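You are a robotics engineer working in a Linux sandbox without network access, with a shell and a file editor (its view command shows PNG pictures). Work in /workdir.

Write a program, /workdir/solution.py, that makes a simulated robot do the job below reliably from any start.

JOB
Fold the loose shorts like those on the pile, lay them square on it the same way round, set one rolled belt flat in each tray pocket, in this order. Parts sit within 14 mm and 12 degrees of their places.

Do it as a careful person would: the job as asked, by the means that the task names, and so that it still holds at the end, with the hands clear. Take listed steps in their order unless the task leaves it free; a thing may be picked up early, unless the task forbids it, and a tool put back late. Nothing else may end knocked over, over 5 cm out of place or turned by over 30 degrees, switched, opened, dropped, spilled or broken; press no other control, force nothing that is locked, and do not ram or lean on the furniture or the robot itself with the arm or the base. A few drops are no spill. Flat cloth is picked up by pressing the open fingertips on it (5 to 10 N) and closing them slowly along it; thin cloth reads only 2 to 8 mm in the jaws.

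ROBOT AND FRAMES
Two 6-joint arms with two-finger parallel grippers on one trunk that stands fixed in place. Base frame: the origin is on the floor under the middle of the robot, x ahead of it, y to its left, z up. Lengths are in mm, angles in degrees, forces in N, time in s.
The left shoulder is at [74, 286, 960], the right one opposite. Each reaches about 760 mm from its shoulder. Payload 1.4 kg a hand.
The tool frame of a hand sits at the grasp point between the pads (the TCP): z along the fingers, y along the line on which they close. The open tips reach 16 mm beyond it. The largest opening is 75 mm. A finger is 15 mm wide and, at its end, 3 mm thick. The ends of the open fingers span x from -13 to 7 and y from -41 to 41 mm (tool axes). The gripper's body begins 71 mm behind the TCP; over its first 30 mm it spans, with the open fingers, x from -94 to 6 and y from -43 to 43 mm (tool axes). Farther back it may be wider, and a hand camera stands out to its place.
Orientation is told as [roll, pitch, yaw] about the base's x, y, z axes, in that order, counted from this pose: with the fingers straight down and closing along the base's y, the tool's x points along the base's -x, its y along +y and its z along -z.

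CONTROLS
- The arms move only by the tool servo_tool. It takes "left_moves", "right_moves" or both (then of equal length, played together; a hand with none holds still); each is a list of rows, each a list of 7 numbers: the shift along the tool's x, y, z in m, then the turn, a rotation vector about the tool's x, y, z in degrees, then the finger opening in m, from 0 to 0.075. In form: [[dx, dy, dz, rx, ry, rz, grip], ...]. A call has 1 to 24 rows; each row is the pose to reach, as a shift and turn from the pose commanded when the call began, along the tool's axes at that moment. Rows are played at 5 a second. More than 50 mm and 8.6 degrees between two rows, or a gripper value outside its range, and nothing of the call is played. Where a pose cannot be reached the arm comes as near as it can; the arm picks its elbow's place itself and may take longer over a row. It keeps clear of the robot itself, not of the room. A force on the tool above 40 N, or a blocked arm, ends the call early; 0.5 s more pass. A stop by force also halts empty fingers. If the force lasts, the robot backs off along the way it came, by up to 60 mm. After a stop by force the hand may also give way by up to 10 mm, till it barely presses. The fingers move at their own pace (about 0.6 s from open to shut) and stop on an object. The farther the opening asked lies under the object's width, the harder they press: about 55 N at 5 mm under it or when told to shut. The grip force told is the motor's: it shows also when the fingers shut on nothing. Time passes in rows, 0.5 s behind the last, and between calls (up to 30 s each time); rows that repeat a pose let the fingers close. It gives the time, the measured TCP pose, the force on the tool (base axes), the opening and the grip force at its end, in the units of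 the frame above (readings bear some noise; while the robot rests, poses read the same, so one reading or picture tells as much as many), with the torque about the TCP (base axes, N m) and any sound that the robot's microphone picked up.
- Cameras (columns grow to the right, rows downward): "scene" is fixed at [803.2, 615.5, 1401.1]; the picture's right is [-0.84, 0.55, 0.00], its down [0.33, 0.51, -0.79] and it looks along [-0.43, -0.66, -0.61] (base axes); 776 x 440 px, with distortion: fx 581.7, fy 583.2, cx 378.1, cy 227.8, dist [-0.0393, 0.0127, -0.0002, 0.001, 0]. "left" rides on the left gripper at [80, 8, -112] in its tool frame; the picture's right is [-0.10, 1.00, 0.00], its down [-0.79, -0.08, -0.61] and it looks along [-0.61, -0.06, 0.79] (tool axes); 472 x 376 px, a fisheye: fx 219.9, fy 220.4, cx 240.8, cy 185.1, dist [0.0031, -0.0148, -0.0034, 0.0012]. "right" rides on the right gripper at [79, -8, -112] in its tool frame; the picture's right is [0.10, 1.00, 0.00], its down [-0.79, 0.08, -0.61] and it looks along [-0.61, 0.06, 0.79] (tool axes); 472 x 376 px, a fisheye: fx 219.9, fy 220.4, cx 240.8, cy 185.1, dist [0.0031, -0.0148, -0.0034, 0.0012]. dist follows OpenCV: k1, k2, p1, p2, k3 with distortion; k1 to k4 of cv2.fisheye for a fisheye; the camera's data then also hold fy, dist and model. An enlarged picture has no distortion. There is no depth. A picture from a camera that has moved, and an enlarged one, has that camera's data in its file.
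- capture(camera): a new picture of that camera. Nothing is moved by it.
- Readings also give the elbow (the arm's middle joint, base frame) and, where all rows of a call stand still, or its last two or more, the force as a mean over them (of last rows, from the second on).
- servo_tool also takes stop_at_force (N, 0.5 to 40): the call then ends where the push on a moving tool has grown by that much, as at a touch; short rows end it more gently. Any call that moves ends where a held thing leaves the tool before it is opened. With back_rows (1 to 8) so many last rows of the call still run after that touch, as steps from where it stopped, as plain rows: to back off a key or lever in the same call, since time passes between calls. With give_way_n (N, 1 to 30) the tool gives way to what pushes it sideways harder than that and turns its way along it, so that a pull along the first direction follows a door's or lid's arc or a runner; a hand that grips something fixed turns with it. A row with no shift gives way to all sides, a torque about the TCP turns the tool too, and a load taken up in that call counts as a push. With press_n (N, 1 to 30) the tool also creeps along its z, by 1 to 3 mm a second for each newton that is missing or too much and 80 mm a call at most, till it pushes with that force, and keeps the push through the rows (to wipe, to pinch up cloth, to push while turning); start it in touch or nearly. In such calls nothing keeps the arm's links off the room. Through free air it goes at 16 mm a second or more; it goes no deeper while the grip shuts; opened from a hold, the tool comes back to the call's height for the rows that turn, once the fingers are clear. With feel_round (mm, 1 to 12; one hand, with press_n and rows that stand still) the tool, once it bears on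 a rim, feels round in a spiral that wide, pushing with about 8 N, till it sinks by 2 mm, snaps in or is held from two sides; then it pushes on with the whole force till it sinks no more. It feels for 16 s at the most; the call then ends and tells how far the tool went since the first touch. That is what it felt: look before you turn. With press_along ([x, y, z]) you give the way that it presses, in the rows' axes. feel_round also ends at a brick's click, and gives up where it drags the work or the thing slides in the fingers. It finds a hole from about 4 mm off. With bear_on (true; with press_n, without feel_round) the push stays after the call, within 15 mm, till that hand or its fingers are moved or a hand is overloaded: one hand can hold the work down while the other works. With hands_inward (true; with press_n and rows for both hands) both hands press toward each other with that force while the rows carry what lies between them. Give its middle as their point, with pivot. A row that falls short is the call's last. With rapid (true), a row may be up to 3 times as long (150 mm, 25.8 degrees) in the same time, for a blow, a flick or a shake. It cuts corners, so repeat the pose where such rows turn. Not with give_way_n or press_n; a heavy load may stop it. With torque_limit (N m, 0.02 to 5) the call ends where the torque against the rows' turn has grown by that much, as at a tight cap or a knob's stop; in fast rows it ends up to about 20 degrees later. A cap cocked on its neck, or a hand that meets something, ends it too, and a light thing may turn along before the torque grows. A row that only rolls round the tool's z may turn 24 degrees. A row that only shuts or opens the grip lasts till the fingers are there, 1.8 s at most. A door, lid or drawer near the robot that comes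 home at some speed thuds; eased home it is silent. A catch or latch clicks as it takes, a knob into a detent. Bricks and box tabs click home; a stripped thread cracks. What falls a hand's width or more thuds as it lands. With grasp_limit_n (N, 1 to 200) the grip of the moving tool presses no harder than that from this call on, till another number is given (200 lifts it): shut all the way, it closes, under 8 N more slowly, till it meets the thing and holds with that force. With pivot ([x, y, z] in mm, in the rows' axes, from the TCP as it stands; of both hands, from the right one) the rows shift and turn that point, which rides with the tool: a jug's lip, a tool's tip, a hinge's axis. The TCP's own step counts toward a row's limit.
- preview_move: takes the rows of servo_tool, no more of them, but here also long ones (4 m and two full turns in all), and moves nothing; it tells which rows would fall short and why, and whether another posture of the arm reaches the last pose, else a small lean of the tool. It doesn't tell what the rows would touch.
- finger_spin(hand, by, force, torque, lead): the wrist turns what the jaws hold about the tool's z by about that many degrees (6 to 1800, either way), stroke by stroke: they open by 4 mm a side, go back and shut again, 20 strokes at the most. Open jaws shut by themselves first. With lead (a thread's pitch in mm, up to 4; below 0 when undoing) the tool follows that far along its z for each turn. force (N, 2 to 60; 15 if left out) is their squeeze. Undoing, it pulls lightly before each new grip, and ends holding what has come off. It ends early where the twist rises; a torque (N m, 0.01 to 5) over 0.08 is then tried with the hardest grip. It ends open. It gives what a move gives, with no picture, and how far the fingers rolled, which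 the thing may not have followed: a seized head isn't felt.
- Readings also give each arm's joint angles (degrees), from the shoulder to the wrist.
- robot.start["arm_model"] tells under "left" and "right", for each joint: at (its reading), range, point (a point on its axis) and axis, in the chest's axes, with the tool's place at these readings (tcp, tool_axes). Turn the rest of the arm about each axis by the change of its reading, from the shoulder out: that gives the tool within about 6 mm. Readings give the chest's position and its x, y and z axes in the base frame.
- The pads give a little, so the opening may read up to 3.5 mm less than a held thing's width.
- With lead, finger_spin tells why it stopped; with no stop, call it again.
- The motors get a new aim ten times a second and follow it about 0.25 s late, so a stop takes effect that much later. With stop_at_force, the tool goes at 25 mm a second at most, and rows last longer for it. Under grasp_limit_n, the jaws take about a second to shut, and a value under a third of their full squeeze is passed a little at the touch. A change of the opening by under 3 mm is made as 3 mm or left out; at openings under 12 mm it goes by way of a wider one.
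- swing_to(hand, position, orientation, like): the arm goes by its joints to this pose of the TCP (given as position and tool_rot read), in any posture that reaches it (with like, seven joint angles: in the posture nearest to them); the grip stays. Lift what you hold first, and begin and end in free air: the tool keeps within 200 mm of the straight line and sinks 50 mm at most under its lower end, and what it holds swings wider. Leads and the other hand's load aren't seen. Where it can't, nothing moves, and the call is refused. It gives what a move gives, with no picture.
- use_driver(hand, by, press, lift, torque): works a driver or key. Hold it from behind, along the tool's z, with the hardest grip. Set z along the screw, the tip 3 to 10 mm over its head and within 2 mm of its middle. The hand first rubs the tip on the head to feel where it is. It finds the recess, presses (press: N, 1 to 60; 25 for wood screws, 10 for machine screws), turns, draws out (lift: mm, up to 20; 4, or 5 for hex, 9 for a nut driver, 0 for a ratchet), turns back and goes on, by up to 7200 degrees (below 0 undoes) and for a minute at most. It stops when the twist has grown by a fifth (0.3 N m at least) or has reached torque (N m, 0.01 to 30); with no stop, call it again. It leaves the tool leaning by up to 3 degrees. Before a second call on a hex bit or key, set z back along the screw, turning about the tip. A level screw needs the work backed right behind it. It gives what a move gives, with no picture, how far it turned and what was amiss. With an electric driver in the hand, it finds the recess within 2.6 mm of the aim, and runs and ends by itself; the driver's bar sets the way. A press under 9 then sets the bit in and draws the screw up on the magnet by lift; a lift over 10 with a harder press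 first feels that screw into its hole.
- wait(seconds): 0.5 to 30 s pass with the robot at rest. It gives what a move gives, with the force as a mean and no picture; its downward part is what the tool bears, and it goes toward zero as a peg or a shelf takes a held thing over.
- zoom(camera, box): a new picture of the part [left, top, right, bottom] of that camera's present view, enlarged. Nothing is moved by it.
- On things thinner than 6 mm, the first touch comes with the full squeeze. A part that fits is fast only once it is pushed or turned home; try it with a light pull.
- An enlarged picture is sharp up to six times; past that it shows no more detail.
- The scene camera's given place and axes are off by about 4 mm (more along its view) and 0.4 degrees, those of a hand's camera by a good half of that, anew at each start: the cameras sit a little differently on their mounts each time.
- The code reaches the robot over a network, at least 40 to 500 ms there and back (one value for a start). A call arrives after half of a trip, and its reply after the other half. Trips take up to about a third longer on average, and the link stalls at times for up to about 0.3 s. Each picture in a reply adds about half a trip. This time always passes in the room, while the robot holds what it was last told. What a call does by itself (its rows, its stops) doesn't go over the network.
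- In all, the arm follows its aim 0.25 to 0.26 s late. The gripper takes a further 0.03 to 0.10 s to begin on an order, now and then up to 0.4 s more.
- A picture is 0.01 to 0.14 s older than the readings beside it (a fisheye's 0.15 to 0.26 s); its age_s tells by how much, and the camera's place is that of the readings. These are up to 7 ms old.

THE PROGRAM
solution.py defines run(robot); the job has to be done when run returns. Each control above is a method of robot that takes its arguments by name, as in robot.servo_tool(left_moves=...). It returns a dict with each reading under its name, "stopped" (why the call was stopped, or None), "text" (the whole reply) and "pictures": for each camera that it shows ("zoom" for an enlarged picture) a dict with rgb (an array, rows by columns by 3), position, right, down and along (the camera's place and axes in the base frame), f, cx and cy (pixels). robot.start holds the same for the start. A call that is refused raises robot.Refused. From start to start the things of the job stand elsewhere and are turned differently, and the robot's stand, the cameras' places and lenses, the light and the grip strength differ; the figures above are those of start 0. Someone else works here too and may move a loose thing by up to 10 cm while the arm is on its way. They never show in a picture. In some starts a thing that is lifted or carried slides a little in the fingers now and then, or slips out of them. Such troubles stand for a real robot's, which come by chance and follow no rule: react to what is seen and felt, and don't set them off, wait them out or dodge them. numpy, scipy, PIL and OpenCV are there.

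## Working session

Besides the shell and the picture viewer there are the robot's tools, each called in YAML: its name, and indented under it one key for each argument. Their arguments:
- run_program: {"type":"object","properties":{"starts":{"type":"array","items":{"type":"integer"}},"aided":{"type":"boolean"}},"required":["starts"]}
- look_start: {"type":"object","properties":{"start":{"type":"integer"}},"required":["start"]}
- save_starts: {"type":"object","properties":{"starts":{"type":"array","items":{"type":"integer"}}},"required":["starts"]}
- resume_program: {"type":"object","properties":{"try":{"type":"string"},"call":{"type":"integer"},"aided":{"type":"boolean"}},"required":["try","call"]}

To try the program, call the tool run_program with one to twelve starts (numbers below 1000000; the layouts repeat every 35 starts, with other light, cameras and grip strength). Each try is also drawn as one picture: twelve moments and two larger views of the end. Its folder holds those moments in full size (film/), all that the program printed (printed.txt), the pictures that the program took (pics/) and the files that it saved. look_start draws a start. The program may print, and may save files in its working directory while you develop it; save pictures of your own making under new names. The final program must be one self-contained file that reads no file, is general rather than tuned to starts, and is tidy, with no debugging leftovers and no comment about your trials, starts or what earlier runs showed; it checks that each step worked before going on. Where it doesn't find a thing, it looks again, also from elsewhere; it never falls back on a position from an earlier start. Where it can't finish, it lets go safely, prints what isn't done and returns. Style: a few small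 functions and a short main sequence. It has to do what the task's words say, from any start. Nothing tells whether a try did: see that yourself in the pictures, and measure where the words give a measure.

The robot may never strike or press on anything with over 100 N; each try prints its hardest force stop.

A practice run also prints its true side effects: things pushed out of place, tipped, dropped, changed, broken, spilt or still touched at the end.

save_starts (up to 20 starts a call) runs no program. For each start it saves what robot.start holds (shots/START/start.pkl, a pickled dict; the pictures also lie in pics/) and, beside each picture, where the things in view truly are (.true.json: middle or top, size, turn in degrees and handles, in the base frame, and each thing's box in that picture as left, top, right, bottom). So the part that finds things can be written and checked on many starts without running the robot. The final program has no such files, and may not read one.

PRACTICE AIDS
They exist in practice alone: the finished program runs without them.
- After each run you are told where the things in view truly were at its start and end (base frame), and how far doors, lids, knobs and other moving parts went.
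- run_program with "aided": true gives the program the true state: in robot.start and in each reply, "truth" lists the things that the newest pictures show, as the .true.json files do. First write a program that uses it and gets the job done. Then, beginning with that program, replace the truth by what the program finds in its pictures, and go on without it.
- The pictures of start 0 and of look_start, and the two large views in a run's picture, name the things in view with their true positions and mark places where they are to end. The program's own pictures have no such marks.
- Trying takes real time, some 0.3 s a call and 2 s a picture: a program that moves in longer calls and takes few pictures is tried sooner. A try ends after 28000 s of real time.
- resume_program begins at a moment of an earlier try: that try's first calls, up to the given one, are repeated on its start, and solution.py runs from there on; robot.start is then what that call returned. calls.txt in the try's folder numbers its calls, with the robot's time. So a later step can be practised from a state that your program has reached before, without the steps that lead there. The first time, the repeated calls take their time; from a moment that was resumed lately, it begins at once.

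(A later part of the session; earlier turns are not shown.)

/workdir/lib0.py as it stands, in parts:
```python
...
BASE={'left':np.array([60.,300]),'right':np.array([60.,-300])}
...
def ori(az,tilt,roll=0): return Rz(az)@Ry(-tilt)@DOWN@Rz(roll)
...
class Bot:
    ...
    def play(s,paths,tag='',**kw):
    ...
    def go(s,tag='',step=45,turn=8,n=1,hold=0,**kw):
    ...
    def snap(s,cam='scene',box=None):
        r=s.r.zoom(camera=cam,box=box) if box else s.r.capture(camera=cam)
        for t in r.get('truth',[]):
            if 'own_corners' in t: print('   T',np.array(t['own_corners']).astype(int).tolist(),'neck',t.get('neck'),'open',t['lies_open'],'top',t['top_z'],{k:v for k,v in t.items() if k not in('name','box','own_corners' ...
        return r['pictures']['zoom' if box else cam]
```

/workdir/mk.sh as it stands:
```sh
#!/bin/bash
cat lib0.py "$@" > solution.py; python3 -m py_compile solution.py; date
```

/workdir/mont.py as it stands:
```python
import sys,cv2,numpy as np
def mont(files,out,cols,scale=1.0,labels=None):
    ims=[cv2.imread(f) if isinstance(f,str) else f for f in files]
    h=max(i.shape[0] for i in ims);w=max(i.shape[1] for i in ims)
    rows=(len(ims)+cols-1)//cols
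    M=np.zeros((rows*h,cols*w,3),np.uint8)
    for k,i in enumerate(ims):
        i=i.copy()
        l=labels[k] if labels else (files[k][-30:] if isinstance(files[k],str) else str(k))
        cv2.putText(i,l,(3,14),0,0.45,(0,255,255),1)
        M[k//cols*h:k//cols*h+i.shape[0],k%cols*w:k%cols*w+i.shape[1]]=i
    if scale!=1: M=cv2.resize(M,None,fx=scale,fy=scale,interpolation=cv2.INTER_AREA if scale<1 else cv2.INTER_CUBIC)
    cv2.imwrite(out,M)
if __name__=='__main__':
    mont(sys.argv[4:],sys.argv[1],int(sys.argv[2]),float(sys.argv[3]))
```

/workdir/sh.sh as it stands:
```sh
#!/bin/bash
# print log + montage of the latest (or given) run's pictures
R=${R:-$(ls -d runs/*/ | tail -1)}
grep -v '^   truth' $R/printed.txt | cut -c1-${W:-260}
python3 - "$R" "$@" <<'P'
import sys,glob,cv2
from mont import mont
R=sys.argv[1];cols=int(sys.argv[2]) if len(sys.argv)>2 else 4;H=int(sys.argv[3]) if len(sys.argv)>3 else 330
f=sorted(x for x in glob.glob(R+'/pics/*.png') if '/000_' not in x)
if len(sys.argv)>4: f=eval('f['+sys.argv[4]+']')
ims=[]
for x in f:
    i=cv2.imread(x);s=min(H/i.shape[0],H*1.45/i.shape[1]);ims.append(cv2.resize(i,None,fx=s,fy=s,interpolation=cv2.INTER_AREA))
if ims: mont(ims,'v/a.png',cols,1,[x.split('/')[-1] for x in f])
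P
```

resume_program:
  try: "010_start5"
  call: 41
  aided: true

```text
start 5: the program ran to its end; ended at 78 s after 14 calls; force stops 0; side effects: none; picture: runs/011_start5/film.png
truly, at the start (base frame, mm): blue work shorts middle [489.0, 44.0, 773.0], its own corners (two of the hem, then the upper outer ends) [[443.0, 60.0, 741.0], [441.0, -54.0, 741.0], [548.0, -76.0, 747.0], [583.0, 44.0, 742.0]], the middle of its top edge [511.0, -30.0, 741.0], 18% lying open; orange tray middle [680.0, -356.0, 751.0], turned -85.0 degrees; rolled belt middle [352.0, -369.0, 758.0], turned -151.0 degrees; rolled belt middle [323.0, -481.0, 758.0], turned -66.0 degrees; rolled belt middle [530.0, -169.0, 758.0], turned -95.0 degrees; rolled belt middle [359.0, -256.0, 758.0], turned -165.0 degrees; clip body middle [320.0, -560.0, 759.0], turned -86.0 degrees; clip body middle [405.0, -564.0, 759.0], turned -97.0 degrees; clip body middle [490.0, -568.0, 759.0], turned -81.0 degrees; lot tag middle [565.0, -560.0, 759.0], turned -82.0 degrees
truly, at the end (base frame, mm): blue work shorts middle [507.0, 11.0, 750.0], its own corners (two of the hem, then the upper outer ends) [[623.0, 209.0, 742.0], [621.0, -199.0, 741.0], [289.0, -156.0, 741.0], [296.0, 197.0, 759.0]], the middle of its top edge [287.0, 7.0, 744.0], 73% lying open; orange tray middle [680.0, -356.0, 751.0], turned -85.0 degrees; rolled belt middle [352.0, -369.0, 758.0], turned -151.0 degrees; rolled belt middle [323.0, -481.0, 758.0], turned -66.0 degrees; rolled belt middle [359.0, -256.0, 758.0], turned -165.0 degrees; folded work shorts middle [532.0, 429.0, 764.0], turned -93.0 degrees; folded work shorts middle [523.0, 420.0, 748.0], turned -95.0 degrees; clip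 body middle [320.0, -560.0, 759.0], turned -86.0 degrees
9.2]
down t=66.4 real=26 right p=[ 636.5 -135.8 1155.5] err=[-3.5  9.2  5.5] rerr=[0.2 0.4 1.1] F=[-5.3, -1.9, -2.2] w=2.9 gf=53.5 q=[23.4, 21.6, 0.0, 88.2, -14.3, 102.2, -88.5]
   T [[630, 207, 742], [621, -203, 741], [615, -146, 1153], [678, 200, 1148]] neck [637.0, 7.0, 1163.0] open 0.16 top 1168.0 {}
lay t=70.2 real=39 left p=[432.5 219.3 914. ] err=[12.5 -5.7 14. ] rerr=[-0.9 -2.  -1.1] F=[1.1, -1.1, 1.4] w=2.6 gf=13.8 q=[2.0, -1.0, 0.0, 156.4, -37.2, 81.7, 86.2]
lay t=70.2 real=39 right p=[ 430.5 -132.6  917.8] err=[10.5 12.4 17.8] rerr=[ 1.9 -2.2  0.7] F=[3.8, 2.5, -0.8] w=2.9 gf=54.1 q=[39.8, 7.1, 0.0, 145.2, -31.7, 114.9, -74.4]
lay t=72.1 real=46 left p=[334.5 221.2 831.1] err=[44.5 -3.8 31.1] rerr=[-1.5 -5.4 -0.9] F=[0.5, 1.2, 3.3] w=2.6 gf=13.3 q=[3.8, 0.9, 0.0, 175.3, -46.5, 84.2, 85.8]
lay t=72.1 real=46 right p=[ 329.7 -129.7  832.1] err=[39.7 15.3 32.1] rerr=[ 3.  -5.3 -0.2] F=[-0.1, 1.0, -2.3] w=2.9 gf=54.1 q=[54.0, 10.8, 0.0, 156.4, -29.2, 121.5, -57.2]
   !! None ['left hand out of reach, approached as far as the arm can: row 5 (row 5: joint 3 at its end (1 is at the shoulder); short by 6.0 mm and 0.0 degrees)']
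   T [[623, 209, 742], [621, -199, 741], [309, -144, 838], [364, 206, 808]] neck [341.0, 12.0, 834.0] open 0.66 top 850.0 {}
open t=74.1 real=54 left p=[331.7 223.3 827.1] err=[41.7  8.3 27.1] rerr=[-0.8 -4.4 -0.4] F=[0.1, 0.2, -0.3] w=19.5 gf=0.1 q=[3.9, 0.9, 0.0, 175.5, -45.8, 85.1, 85.8]
open t=74.1 real=54 right p=[ 305.3 -136.5  811.7] err=[15.3 -1.5 11.7] rerr=[ 0.3 -2.1 -0.7] F=[0.1, -1.2, 2.8] w=20.0 gf=0.1 q=[57.8, 13.1, 0.0, 157.6, -26.1, 123.3, -52.5]
   !! None ['left hand out of reach, approached as far as the arm can: row 1 (row 1: joint 3 at its end (1 is at the shoulder); short by 25.0 mm and 2.0 degrees)']
away t=76.0 real=55 left p=[257.1 288.2 977.2] err=[-2.9 -1.8 -2.8] rerr=[ 0.1 -0.   0.5] F=[-0.8, -3.5, -2.0] w=39.5 gf=0.0 q=[-20.2, -41.2, 0.0, 138.4, 56.0, 75.7, 63.7]
away t=76.0 real=55 right p=[ 260.2 -210.7  974.7] err=[ 0.2 -0.7 -5.3] rerr=[-0.2 -0.  -0.1] F=[-1.2, 0.4, -2.1] w=39.8 gf=0.0 q=[47.1, -32.1, 0.0, 135.4, 52.2, 107.8, -56.7]
   T [[623, 209, 742], [621, -199, 741], [289, -156, 741], [296, 197, 759]] neck [287.0, 7.0, 744.0] open 0.73 top 785.0 {}
   T [[623, 209, 742], [621, -199, 741], [289, -156, 741], [296, 197, 759]] neck [287.0, 7.0, 744.0] open 0.73 top 785.0 {}
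   T [[623, 209, 742], [621, -199, 741], [289, -156, 741], [296, 197, 759]] neck [287.0, 7.0, 744.0] open 0.73 top 785.0 {}
```

```bash
cd /workdir; ./sh.sh 3 440 1: >/dev/null
```

```text
(no output)
```

View /workdir/v/a.png

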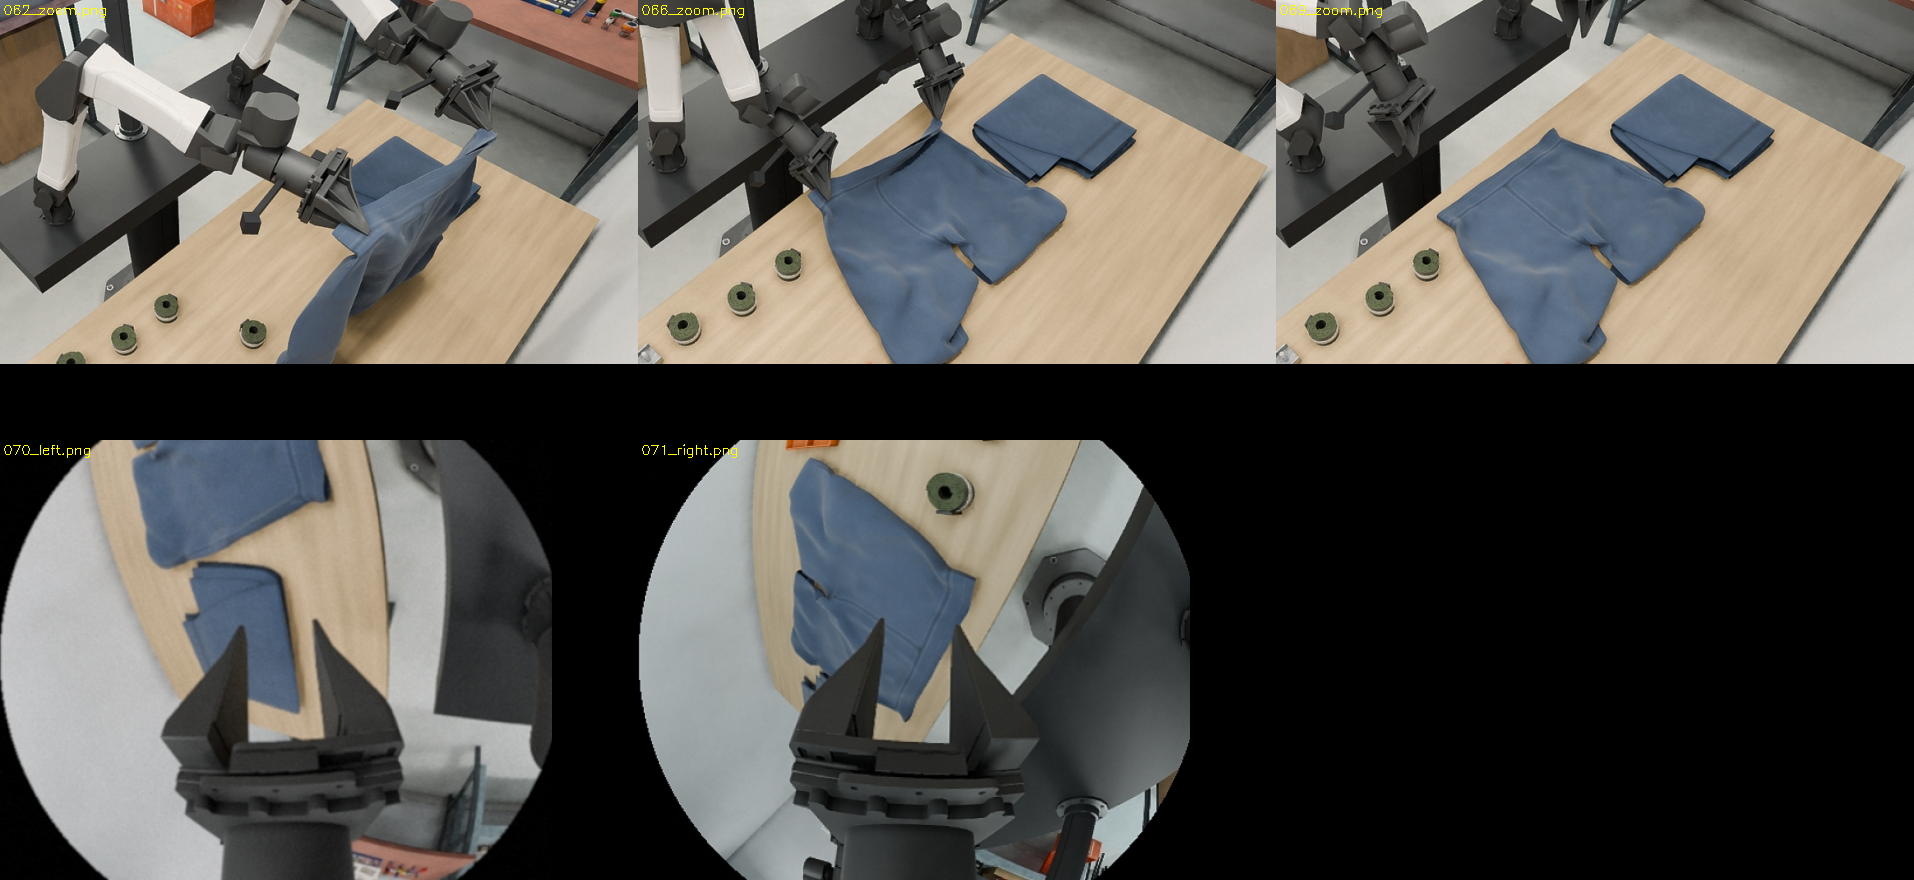

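```bash
cd /workdir; cat >> lib0.py <<'E'
    def rows(s,tag='',**kw):
        T={h:kw.pop(h) for h in BASE if h in kw}
        return s.play({h:[(np.array(t[0],float),t[1],t[2] if len(t)>2 else s.grip[h]) for t in v] for h,v in T.items()},tag,**kw)
    def truth(s):
        r=s.r.capture(camera='scene')
        return np.array([t for t in r['truth'] if 'own_corners' in t][0]['own_corners'])
E
cat > e3.py <<'E'
def run(robot):
    b=Bot(robot)
    def both(x,z,t,w=370,yc=150,g=0):
        return dict(left=([x,yc+w/2,z],ori(0,t,-90),g),right=([x,yc-w/2,z],ori(25,t,-90),g))
    def seq(l):
        l=[both(*a) for a in l];return dict(left=[a['left'] for a in l],right=[a['right'] for a in l])
    b.go(**both(330,1250,62),hold=8,tag='ready')
    b.snap('scene',[330,0,640,280])
    b.rows(**seq([(430,1250,70),(530,1235,76),(590,1170,76),(570,1060,64),(510,960,50),(450,900,42),(400,860,36),(400,860,36)]),rapid=True,tag='fling')
    b.snap('scene',[330,60,700,350])
    b.go(**both(290,790,20),step=30,tag='lay')
    b.snap('scene',[330,60,700,350])
    b.go(**both(290,790,20,350,g=40),n=2,hold=2,tag='open')
    b.go(**both(260,980,20,500,g=40),tag='away')
    b.snap('scene',[330,60,700,350])
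E
./mk.sh e3.py; cat runs/011_start5/calls.txt | tail -16 | head -5
```

```text
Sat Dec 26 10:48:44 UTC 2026
40 54.8 s capture
41 57.4 s servo_tool
42 60.7 s servo_tool
43 62.4 s servo_tool
44 62.7 s zoom
```

resume_program:
  try: "011_start5"
  call: 42
  aided: true

```text
start 5: the program ran to its end; ended at 74 s after 9 calls; force stops 0; side effects: none; picture: runs/012_start5/film.png
truly, at the start (base frame, mm): blue work shorts middle [489.0, 44.0, 773.0], its own corners (two of the hem, then the upper outer ends) [[443.0, 60.0, 741.0], [441.0, -54.0, 741.0], [548.0, -76.0, 747.0], [583.0, 44.0, 742.0]], the middle of its top edge [511.0, -30.0, 741.0], 18% lying open; orange tray middle [680.0, -356.0, 751.0], turned -85.0 degrees; rolled belt middle [352.0, -369.0, 758.0], turned -151.0 degrees; rolled belt middle [323.0, -481.0, 758.0], turned -66.0 degrees; rolled belt middle [530.0, -169.0, 758.0], turned -95.0 degrees; rolled belt middle [359.0, -256.0, 758.0], turned -165.0 degrees; clip body middle [320.0, -560.0, 759.0], turned -86.0 degrees; clip body middle [405.0, -564.0, 759.0], turned -97.0 degrees; clip body middle [490.0, -568.0, 759.0], turned -81.0 degrees; lot tag middle [565.0, -560.0, 759.0], turned -82.0 degrees
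truly, at the end (base frame, mm): blue work shorts middle [481.0, 127.0, 753.0], its own corners (two of the hem, then the upper outer ends) [[488.0, 339.0, 773.0], [569.0, -46.0, 741.0], [280.0, -53.0, 741.0], [275.0, 299.0, 761.0]], the middle of its top edge [274.0, 112.0, 745.0], 66% lying open; orange tray middle [680.0, -356.0, 751.0], turned -85.0 degrees; rolled belt middle [352.0, -369.0, 758.0], turned -151.0 degrees; rolled belt middle [323.0, -481.0, 758.0], turned -66.0 degrees; rolled belt middle [530.0, -169.0, 758.0], turned -95.0 degrees; rolled belt middle [359.0, -256.0, 758.0], turned -165.0 degrees; folded work shorts middle [532.0, 429.0, 764.0], turned -93.0 degrees; folded work shorts middle [523.0, 420.0, 748.0], turned -95.0 degrees
ready t=64.2 real=12 left p=[ 326.1  329.9 1250.7] err=[-3.9 -5.1  0.7] rerr=[-2.2 -0.5 -1.2] F=[1.1, -3.3, -1.7] w=2.6 gf=14.3 q=[-33.7, -27.7, 0.0, 88.4, 62.0, 58.5, 73.9]
ready t=64.2 real=12 right p=[ 332.7  -26.8 1245.8] err=[ 2.7  8.2 -4.2] rerr=[ 0.2 -0.8  1. ] F=[0.1, 0.7, -4.0] w=2.9 gf=53.4 q=[64.2, -3.6, 0.0, 74.0, 52.8, 123.5, -70.4]
   T [[355, 357, 789], [359, -70, 790], [311, -35, 1246], [358, 315, 1233]] neck [327.0, 119.0, 1251.0] open 0.14 top 1260.0 {}
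fling t=67.1 real=25 left p=[407.9 320.3 868.5] err=[  7.9 -14.7   8.5] rerr=[-1.7 -1.  -0.1] F=[2.2, 0.5, -4.0] w=2.6 gf=14.2 q=[-15.4, 0.5, 0.0, 143.8, 0.0, 79.4, 78.5]
fling t=67.1 real=25 right p=[409.2 -28.2 867.1] err=[9.2 6.8 7.1] rerr=[ 1.2 -1.8  0.4] F=[2.4, 3.6, -0.4] w=2.9 gf=54.4 q=[48.3, 20.2, 0.0, 119.9, 4.0, 103.7, -71.4]
   T [[488, 339, 773], [601, -52, 741], [396, -45, 878], [434, 306, 840]] neck [415.0, 112.0, 863.0] open 0.52 top 890.0 {}
lay t=69.5 real=39 left p=[304.6 323.9 796.2] err=[ 14.6 -11.1   6.2] rerr=[-1.6 -2.6  0.2] F=[1.7, -2.3, 2.8] w=2.6 gf=13.5 q=[-21.7, 0.6, 0.0, 158.0, 0.6, 80.5, 70.5]
lay t=69.5 real=39 right p=[313.6 -25.1 800.9] err=[23.6  9.9 10.9] rerr=[ 1.6 -3.1 -0.5] F=[1.2, -0.5, 1.0] w=2.9 gf=54.2 q=[58.6, 24.8, 0.0, 123.4, 11.9, 102.8, -58.1]
   T [[488, 339, 773], [569, -46, 741], [304, -42, 815], [327, 309, 769]] neck [311.0, 116.0, 799.0] open 0.61 top 826.0 {}
open t=71.7 real=50 left p=[299.4 316.2 792.3] err=[ 9.4 -8.8  2.3] rerr=[-1.2 -1.4  0.6] F=[1.0, 2.3, -0.8] w=39.8 gf=0.0 q=[-19.4, 0.3, 0.0, 159.1, 0.6, 82.2, 72.8]
open t=71.7 real=50 right p=[309.3 -24.3 796.6] err=[19.3  0.7  6.6] rerr=[ 0.4 -2.1 -0.5] F=[-0.1, -1.8, 0.4] w=40.3 gf=0.0 q=[59.2, 26.0, 0.0, 122.2, 13.6, 102.8, -57.4]
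away t=73.5 real=56 left p=[263.2 395.3 979.9] err=[ 3.2 -4.7 -0.1] rerr=[-0.9 -1.2  0.8] F=[-0.1, -2.8, -2.7] w=39.8 gf=0.1 q=[-44.7, -20.2, 0.0, 124.4, 60.8, 74.8, 48.2]
away t=73.5 real=56 right p=[270.6 -98.4 981.3] err=[10.6  1.6  1.3] rerr=[-0.  -1.9 -0.5] F=[-0.2, 0.2, -2.6] w=40.3 gf=0.0 q=[58.1, -8.3, 0.0, 115.6, 54.7, 102.4, -58.5]
   T [[488, 339, 773], [569, -46, 741], [280, -53, 741], [275, 299, 761]] neck [274.0, 112.0, 745.0] open 0.66 top 810.0 {}
```

```bash
cd /workdir; ./sh.sh 3 440  | head -8
```

```text
ready t=64.2 real=12 left p=[ 326.1  329.9 1250.7] err=[-3.9 -5.1  0.7] rerr=[-2.2 -0.5 -1.2] F=[1.1, -3.3, -1.7] w=2.6 gf=14.3 q=[-33.7, -27.7, 0.0, 88.4, 62.0, 58.5, 73.9]
ready t=64.2 real=12 right p=[ 332.7  -26.8 1245.8] err=[ 2.7  8.2 -4.2] rerr=[ 0.2 -0.8  1. ] F=[0.1, 0.7, -4.0] w=2.9 gf=53.4 q=[64.2, -3.6, 0.0, 74.0, 52.8, 123.5, -70.4]
   T [[355, 357, 789], [359, -70, 790], [311, -35, 1246], [358, 315, 1233]] neck [327.0, 119.0, 1251.0] open 0.14 top 1260.0 {}
fling t=67.1 real=25 left p=[407.9 320.3 868.5] err=[  7.9 -14.7   8.5] rerr=[-1.7 -1.  -0.1] F=[2.2, 0.5, -4.0] w=2.6 gf=14.2 q=[-15.4, 0.5, 0.0, 143.8, 0.0, 79.4, 78.5]
fling t=67.1 real=25 right p=[409.2 -28.2 867.1] err=[9.2 6.8 7.1] rerr=[ 1.2 -1.8  0.4] F=[2.4, 3.6, -0.4] w=2.9 gf=54.4 q=[48.3, 20.2, 0.0, 119.9, 4.0, 103.7, -71.4]
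   T [[488, 339, 773], [601, -52, 741], [396, -45, 878], [434, 306, 840]] neck [415.0, 112.0, 863.0] open 0.52 top 890.0 {}
lay t=69.5 real=39 left p=[304.6 323.9 796.2] err=[ 14.6 -11.1   6.2] rerr=[-1.6 -2.6  0.2] F=[1.7, -2.3, 2.8] w=2.6 gf=13.5 q=[-21.7, 0.6, 0.0, 158.0, 0.6, 80.5, 70.5]
lay t=69.5 real=39 right p=[313.6 -25.1 800.9] err=[23.6  9.9 10.9] rerr=[ 1.6 -3.1 -0.5] F=[1.2, -0.5, 1.0] w=2.9 gf=54.2 q=[58.6, 24.8, 0.0, 123.4, 11.9, 102.8, -58.1]
```

View /workdir/v/a.png

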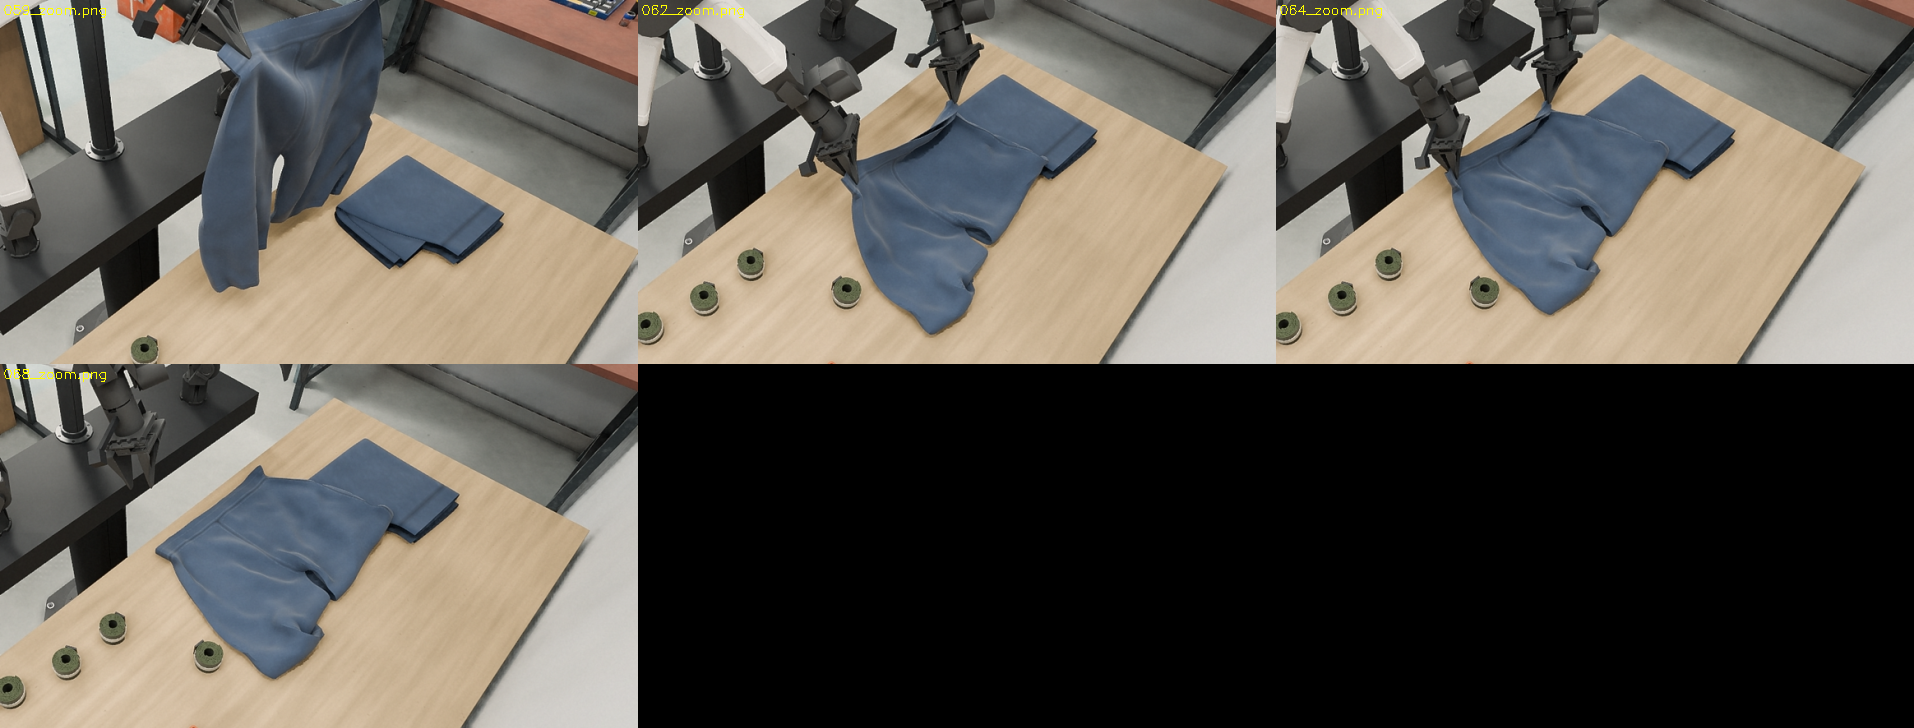

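```bash
cd /workdir && ls && cat lib0.py && cat e3.py && cat sh.sh mk.sh && ls runs
```

```text
__pycache__
an1.py
cam.py
e1.py
e2.py
e3.py
kin.py
lib0.py
mk.sh
mont.py
pics
runs
sh.sh
shots
solution.py
start0
tr.py
v
import time
import numpy as np, cv2
from scipy.spatial.transform import Rotation as Rot
np.set_printoptions(precision=1,suppress=True,linewidth=200)
DOWN=np.diag([-1.,1,-1])
BASE={'left':np.array([60.,300]),'right':np.array([60.,-300])}
def rot(rpy): return Rot.from_euler('xyz',rpy,degrees=True).as_matrix()@DOWN
def rpy(R): return Rot.from_matrix(R@DOWN).as_euler('xyz',degrees=True)
def Rz(a): return Rot.from_euler('z',a,degrees=True).as_matrix()
def Ry(a): return Rot.from_euler('y',a,degrees=True).as_matrix()
def Rx(a): return Rot.from_euler('x',a,degrees=True).as_matrix()
def ori(az,tilt,roll=0): return Rz(az)@Ry(-tilt)@DOWN@Rz(roll)
def azim(side,p): d=np.array(p[:2])-BASE[side];return np.degrees(np.arctan2(d[1],d[0]))
def mintilt(side,p):
    r=np.hypot(*(np.array(p[:2])-BASE[side]))-20;z=p[2]-960
    for t in range(0,130,2):
        c,s=np.cos(np.radians(t)),np.sin(np.radians(t))
        w=np.array([r-240*s+44*c,z+240*c+44*s]);d=np.hypot(*w)
        if d<505:
            fore=np.degrees(np.arctan2(w[1],w[0])-np.arccos(np.clip((d*d+252.3**2-264**2)/(2*d*252.3),-1,1)))-13.76
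            if fore+90-t<84: return t
def nat(side,p,tilt=None,roll=0): return np.array(p,float),ori(azim(side,p),mintilt(side,p) if tilt is None else tilt,roll)
class Bot:
    def __init__(s,robot):
        s.r=robot;s.last=robot.start;s.cmd={};s.grip={};s.t0=time.time()
        for h in BASE: s.cmd[h]=s.pose(h);s.grip[h]=75. if s.last[h+'_gripper_width']>60 else 0.
    def pose(s,h): return np.array(s.last[h+'_position'],float),rot(s.last[h+'_tool_rot'])
    def report(s,hs,tag=''):
        r=s.last
        for h in hs:
            p,R=s.pose(h);c,C=s.cmd[h]
            print(f"{tag} t={r['time_s']} real={time.time()-s.t0:.0f} {h} p={p} err={p-c} rerr={Rot.from_matrix(R@C.T).as_rotvec(degrees=True)} F={r[h+'_wrist_force']} w={r[h+'_gripper_width']} gf={r[h+'_grip_force']} q={r[h+'_joint angles']}")
        ex=[l for l in r['text'].split('\n') if not l.startswith(('left_','right_','chest','time_s','left joints','right joints'))]
        if ex or r['stopped']: print('   !!',r['stopped'],ex)
    def play(s,paths,tag='',**kw):
        n=len(next(iter(paths.values())))
        for i in range(0,n,24):
            a={}
            for h,path in paths.items():
                p0,R0=s.cmd[h]
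                a[h+'_moves']=[[*map(float,R0.T@(p-p0)/1000),*map(float,Rot.from_matrix(R0.T@R).as_rotvec(degrees=True)),float(g)/1000] for p,R,g in path[i:i+24]]
            s.last=s.r.servo_tool(**a,**kw)
            for h,path in paths.items():
                p,R,g=path[i:i+24][-1];s.cmd[h]=(p,R);s.grip[h]=g
            s.report(paths,tag)
            bad=s.last['stopped'] or 'press_n' in kw or 'stop_at_force' in kw or any('out of reach' in k for k in s.last)
            if bad:
                for h in paths: s.cmd[h]=s.pose(h)
            if s.last['stopped']: break
        return s.last
    def go(s,tag='',step=45,turn=8,n=1,hold=0,**kw):
        T={h:kw.pop(h) for h in BASE if h in kw}
        T={h:(v if isinstance(v,list) else [v]) for h,v in T.items()}
        paths={h:[] for h in T};cur={h:(*s.cmd[h],s.grip[h]) for h in T}
        for k in range(len(next(iter(T.values())))):
            m=n;seg={}
            for h in T:
                t=T[h][k];p0,R0,g0=cur[h]
                p=p0 if t[0] is None else np.array(t[0],float);R=R0 if t[1] is None else t[1];g=t[2] if len(t)>2 else g0
                w=Rot.from_matrix(R0.T@R).as_rotvec();seg[h]=(p0,R0,g0,p,w,g);cur[h]=(p,R,g)
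                m=max(m,int(np.ceil(np.linalg.norm(p-p0)/step)),int(np.ceil(np.degrees(np.linalg.norm(w))/turn)))
            for h,(p0,R0,g0,p,w,g) in seg.items():
                paths[h]+=[(p0+(p-p0)*u,R0@Rot.from_rotvec(w*u).as_matrix(),g0+(g-g0)*u) for u in np.arange(1,m+1)/m]
        for h in paths: paths[h]+=[paths[h][-1]]*hold
        return s.play(paths,tag,**kw)
    def snap(s,cam='scene',box=None):
        r=s.r.zoom(camera=cam,box=box) if box else s.r.capture(camera=cam)
        for t in r.get('truth',[]):
            if 'own_corners' in t: print('   T',np.array(t['own_corners']).astype(int).tolist(),'neck',t.get('neck'),'open',t['lies_open'],'top',t['top_z'],{k:v for k,v in t.items() if k not in('name','box','own_corners','neck','lies_open','top_z','corners','centre')})
        return r['pictures']['zoom' if box else cam]
    def rows(s,tag='',**kw):
        T={h:kw.pop(h) for h in BASE if h in kw}
        return s.play({h:[(np.array(t[0],float),t[1],t[2] if len(t)>2 else s.grip[h]) for t in v] for h,v in T.items()},tag,**kw)
    def truth(s):
        r=s.r.capture(camera='scene')
        return np.array([t for t in r['truth'] if 'own_corners' in t][0]['own_corners'])
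def run(robot):
    b=Bot(robot)
    def both(x,z,t,w=370,yc=150,g=0):
        return dict(left=([x,yc+w/2,z],ori(0,t,-90),g),right=([x,yc-w/2,z],ori(25,t,-90),g))
    def seq(l):
        l=[both(*a) for a in l];return dict(left=[a['left'] for a in l],right=[a['right'] for a in l])
    b.go(**both(330,1250,62),hold=8,tag='ready')
    b.snap('scene',[330,0,640,280])
    b.rows(**seq([(430,1250,70),(530,1235,76),(590,1170,76),(570,1060,64),(510,960,50),(450,900,42),(400,860,36),(400,860,36)]),rapid=True,tag='fling')
    b.snap('scene',[330,60,700,350])
    b.go(**both(290,790,20),step=30,tag='lay')
    b.snap('scene',[330,60,700,350])
    b.go(**both(290,790,20,350,g=40),n=2,hold=2,tag='open')
    b.go(**both(260,980,20,500,g=40),tag='away')
    b.snap('scene',[330,60,700,350])
#!/bin/bash
# print log + montage of the latest (or given) run's pictures
R=${R:-$(ls -d runs/*/ | tail -1)}
grep -v '^   truth' $R/printed.txt | cut -c1-${W:-260}
python3 - "$R" "$@" <<'P'
import sys,glob,cv2
from mont import mont
R=sys.argv[1];cols=int(sys.argv[2]) if len(sys.argv)>2 else 4;H=int(sys.argv[3]) if len(sys.argv)>3 else 330
f=sorted(x for x in glob.glob(R+'/pics/*.png') if '/000_' not in x)
if len(sys.argv)>4: f=eval('f['+sys.argv[4]+']')
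ims=[]
for x in f:
    i=cv2.imread(x);s=min(H/i.shape[0],H*1.45/i.shape[1]);ims.append(cv2.resize(i,None,fx=s,fy=s,interpolation=cv2.INTER_AREA))
if ims: mont(ims,'v/a.png',cols,1,[x.split('/')[-1] for x in f])
P
#!/bin/bash
cat lib0.py "$@" > solution.py; python3 -m py_compile solution.py; date
002_start1
004_start5
005_start5
006_start5
007_start0
007_start13
007_start14
007_start18
007_start2
007_start27
007_start30
007_start31
007_start34
007_start4
007_start6
007_start9
008_start5
009_start5
010_start5
011_start5
012_start5
```

```bash
cd /workdir && cat cam.py kin.py mont.py e1.py tr.py; nproc; free -g
```

```text
import json,cv2,numpy as np,pickle
def load(p):
    d=json.load(open(p.replace('.png','.json')))
    d['rgb']=cv2.imread(p)[:,:,::-1].copy()
    for k in ('position','right','down','along'): d[k]=np.array(d[k],float)
    return d
def axes(pic): return np.array([pic['right'],pic['down'],pic['along']],float)
def project(pic,P):
    P=np.asarray(P,float); c=(P-pic['position'])@axes(pic).T
    x,y,z=c[...,0],c[...,1],c[...,2]
    k=pic.get('dist')
    if pic.get('model')=='fisheye':
        r=np.hypot(x,y)+1e-9; t=np.arctan2(r,z)
        s=t*(1+k[0]*t**2+k[1]*t**4+k[2]*t**6+k[3]*t**8)/r
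        u,v=x*s,y*s
    else:
        z=np.maximum(z,1e-3);u,v=x/z,y/z
        if k is not None:
            r2=u*u+v*v;s=1+k[0]*r2+k[1]*r2**2+k[4]*r2**3
            u,v=u*s+2*k[2]*u*v+k[3]*(r2+2*u*u),v*s+k[2]*(r2+2*v*v)+2*k[3]*u*v
    return np.stack([u*pic['f']+pic['cx'],v*pic.get('fy',pic['f'])+pic['cy']],-1)
def rays(pic,px):
    px=np.asarray(px,float).reshape(-1,2)
    n=(px-[pic['cx'],pic['cy']])/[pic['f'],pic.get('fy',pic['f'])]
    k=pic.get('dist')
    if pic.get('model')=='fisheye':
        rd=np.hypot(*n.T)+1e-9;t=rd.copy()
        for _ in range(8): t=rd/(1+k[0]*t**2+k[1]*t**4+k[2]*t**6+k[3]*t**8)
        c=np.c_[n*(np.sin(t)/rd)[:,None],np.cos(t)]
    else:
        if k is not None: n=cv2.undistortPoints(n[:,None],np.eye(3),np.array(k,float))[:,0]
        c=np.c_[n,np.ones(len(n))];c/=np.linalg.norm(c,axis=1)[:,None]
    return c@axes(pic)
def unproj(pic,px,z=740):
    d=rays(pic,px);return pic['position']+d*((z-pic['position'][2])/d[:,2])[:,None]
def ortho(pic,x0,x1,y0,y1,z=740,s=1.0,grid=0):
    # up = +x, left = +y
    X,Y=np.meshgrid(np.arange(x1,x0,-s),np.arange(y1,y0,-s),indexing='ij')
    uv=project(pic,np.stack([X,Y,np.full_like(X,z)],-1)).astype(np.float32)
    im=cv2.remap(np.ascontiguousarray(pic['rgb'][:,:,::-1]),uv[...,0],uv[...,1],cv2.INTER_CUBIC)
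    if grid:
        o=im.copy()
        for x in range(int(np.ceil(x0/grid))*grid,int(x1),grid):
            r=int((x1-x)/s);cv2.line(o,(0,r),(im.shape[1],r),(255,255,255),1);cv2.putText(im,str(x),(0,r-2),0,0.4,(0,0,255),1)
        for y in range(int(np.ceil(y0/grid))*grid,int(y1),grid):
            c=int((y1-y)/s);cv2.line(o,(c,0),(c,im.shape[0]),(255,255,255),1);cv2.putText(im,str(y),(c+2,im.shape[0]-4),0,0.4,(0,0,255),1)
        im=cv2.addWeighted(im,0.8,o,0.2,0)
    return im
import numpy as np,pickle
from scipy.spatial.transform import Rotation as Rot
DOWN=np.diag([-1.,1,-1])
def rot(rpy): return Rot.from_euler('xyz',rpy,degrees=True).as_matrix()@DOWN
class Arm:
    def __init__(s,start,side):
        m=start['arm_model'][side];k=[0,1,3,4,5,6]
        s.at=np.array(m['at'])[k];s.lim=np.array(m['range'])[k]
        s.pt=np.array(m['point'])[k]+start['chest position'];s.ax=np.array(m['axis'])[k];s.ax/=np.linalg.norm(s.ax,axis=1)[:,None]
        s.tcp=np.array(m['tcp'])+start['chest position'];s.R0=np.array(m['tool_axes']).T
    def fk(s,q,full=False):
        R=np.eye(3);t=np.zeros(3);A=[];P=[]
        Rs=Rot.from_rotvec(s.ax*np.radians(np.asarray(q)-s.at)[:,None]).as_matrix()
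        for i in range(6):
            A.append(R@s.ax[i]);P.append(R@s.pt[i]+t)
            t=t+R@(s.pt[i]-Rs[i]@s.pt[i]);R=R@Rs[i]
        p=R@s.tcp+t
        return (p,R@s.R0,np.array(A),np.array(P)) if full else (p,R@s.R0)
    def ik(s,p,R,q0=None,it=40,margin=1):
        q=np.array(s.at if q0 is None else q0,float)
        for _ in range(it):
            pp,RR,A,P=s.fk(q,True)
            e=np.r_[p-pp,200*Rot.from_matrix(R@RR.T).as_rotvec()]
            if np.abs(e).max()<0.3:break
            J=np.r_[np.cross(A,pp-P).T,200*A.T]
            dq=np.degrees(J.T@np.linalg.solve(J@J.T+100*np.eye(6),e))
            q=np.clip(q+dq/max(1,np.abs(dq).max()/25),s.lim[:,0]+margin,s.lim[:,1]-margin)
        return q,np.linalg.norm(e)
import sys,cv2,numpy as np
def mont(files,out,cols,scale=1.0,labels=None):
    ims=[cv2.imread(f) if isinstance(f,str) else f for f in files]
    h=max(i.shape[0] for i in ims);w=max(i.shape[1] for i in ims)
    rows=(len(ims)+cols-1)//cols
    M=np.zeros((rows*h,cols*w,3),np.uint8)
    for k,i in enumerate(ims):
        i=i.copy()
        l=labels[k] if labels else (files[k][-30:] if isinstance(files[k],str) else str(k))
        cv2.putText(i,l,(3,14),0,0.45,(0,255,255),1)
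        M[k//cols*h:k//cols*h+i.shape[0],k%cols*w:k%cols*w+i.shape[1]]=i
    if scale!=1: M=cv2.resize(M,None,fx=scale,fy=scale,interpolation=cv2.INTER_AREA if scale<1 else cv2.INTER_CUBIC)
    cv2.imwrite(out,M)
if __name__=='__main__':
    mont(sys.argv[4:],sys.argv[1],int(sys.argv[2]),float(sys.argv[3]))
def run(robot):
    b=Bot(robot)
    c=np.array([584,52,741.])
    az=azim('left',c)
    R=ori(az,32,0)
    b.go(left=([330,100,950],ori(az,20,0)),tag='out')
    b.go(left=(c+[-20,10,150],ori(az,36),40),tag='above')
    b.snap('left')
    b.go(left=(c+[-10,4,35],R,40),tag='near')
    b.snap('left');b.snap('scene',[380,130,580,300])
    b.go(left=(None,None),n=8,press_n=7,press_along=list(R.T@[0,0,-1.]),tag='press')
    b.snap('left')
    b.go(left=(None,None,0),n=10,hold=2,press_n=7,press_along=list(R.T@[0,0,-1.]),tag='pinch')
    b.snap('left');b.snap('scene',[380,130,580,300])
    b.go(left=(c+[0,0,120],ori(az,36)),tag='lift')
    b.snap('left');b.snap('scene',[380,130,580,300])
    b.go(left=nat('left',[520,100,1100],70),tag='lift2')
    b.snap('scene',[330,30,630,300])
    b.go(left=nat('left',[480,100,1400],110),tag='lift3')
    b.snap('scene');b.snap('right');b.snap('left')
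import json,glob,pickle,numpy as np
for s in range(35):
    T={}
    for c in ['scene','left','right']:
        for t in json.load(open(f'shots/{s}/pics/000_{c}.true.json'))['things']:
            T[(t['name'],tuple(t['centre']))]=t
    d=pickle.load(open(f'shots/{s}/start.pkl','rb'))
    print(s,'cam',d['pictures']['scene']['position'],d['pictures']['scene']['f'],d['left_position'],d['right_position'])
    for t in T.values():
        if 'shorts' in t['name'] or 'pile' in t['name']: print('   ',{k:v for k,v in t.items() if k not in('box','corners')})
    print('    tray',[(t['centre'],t['yaw'],t['size']) for t in T.values() if 'tray' in t['name']],'belts',[t['centre'][:2] for t in T.values() if 'belt' in t['name']])
2
               total        used        free      shared  buff/cache   available
Mem:               3           0           3           0           0           3
Swap:              0           0           0
```

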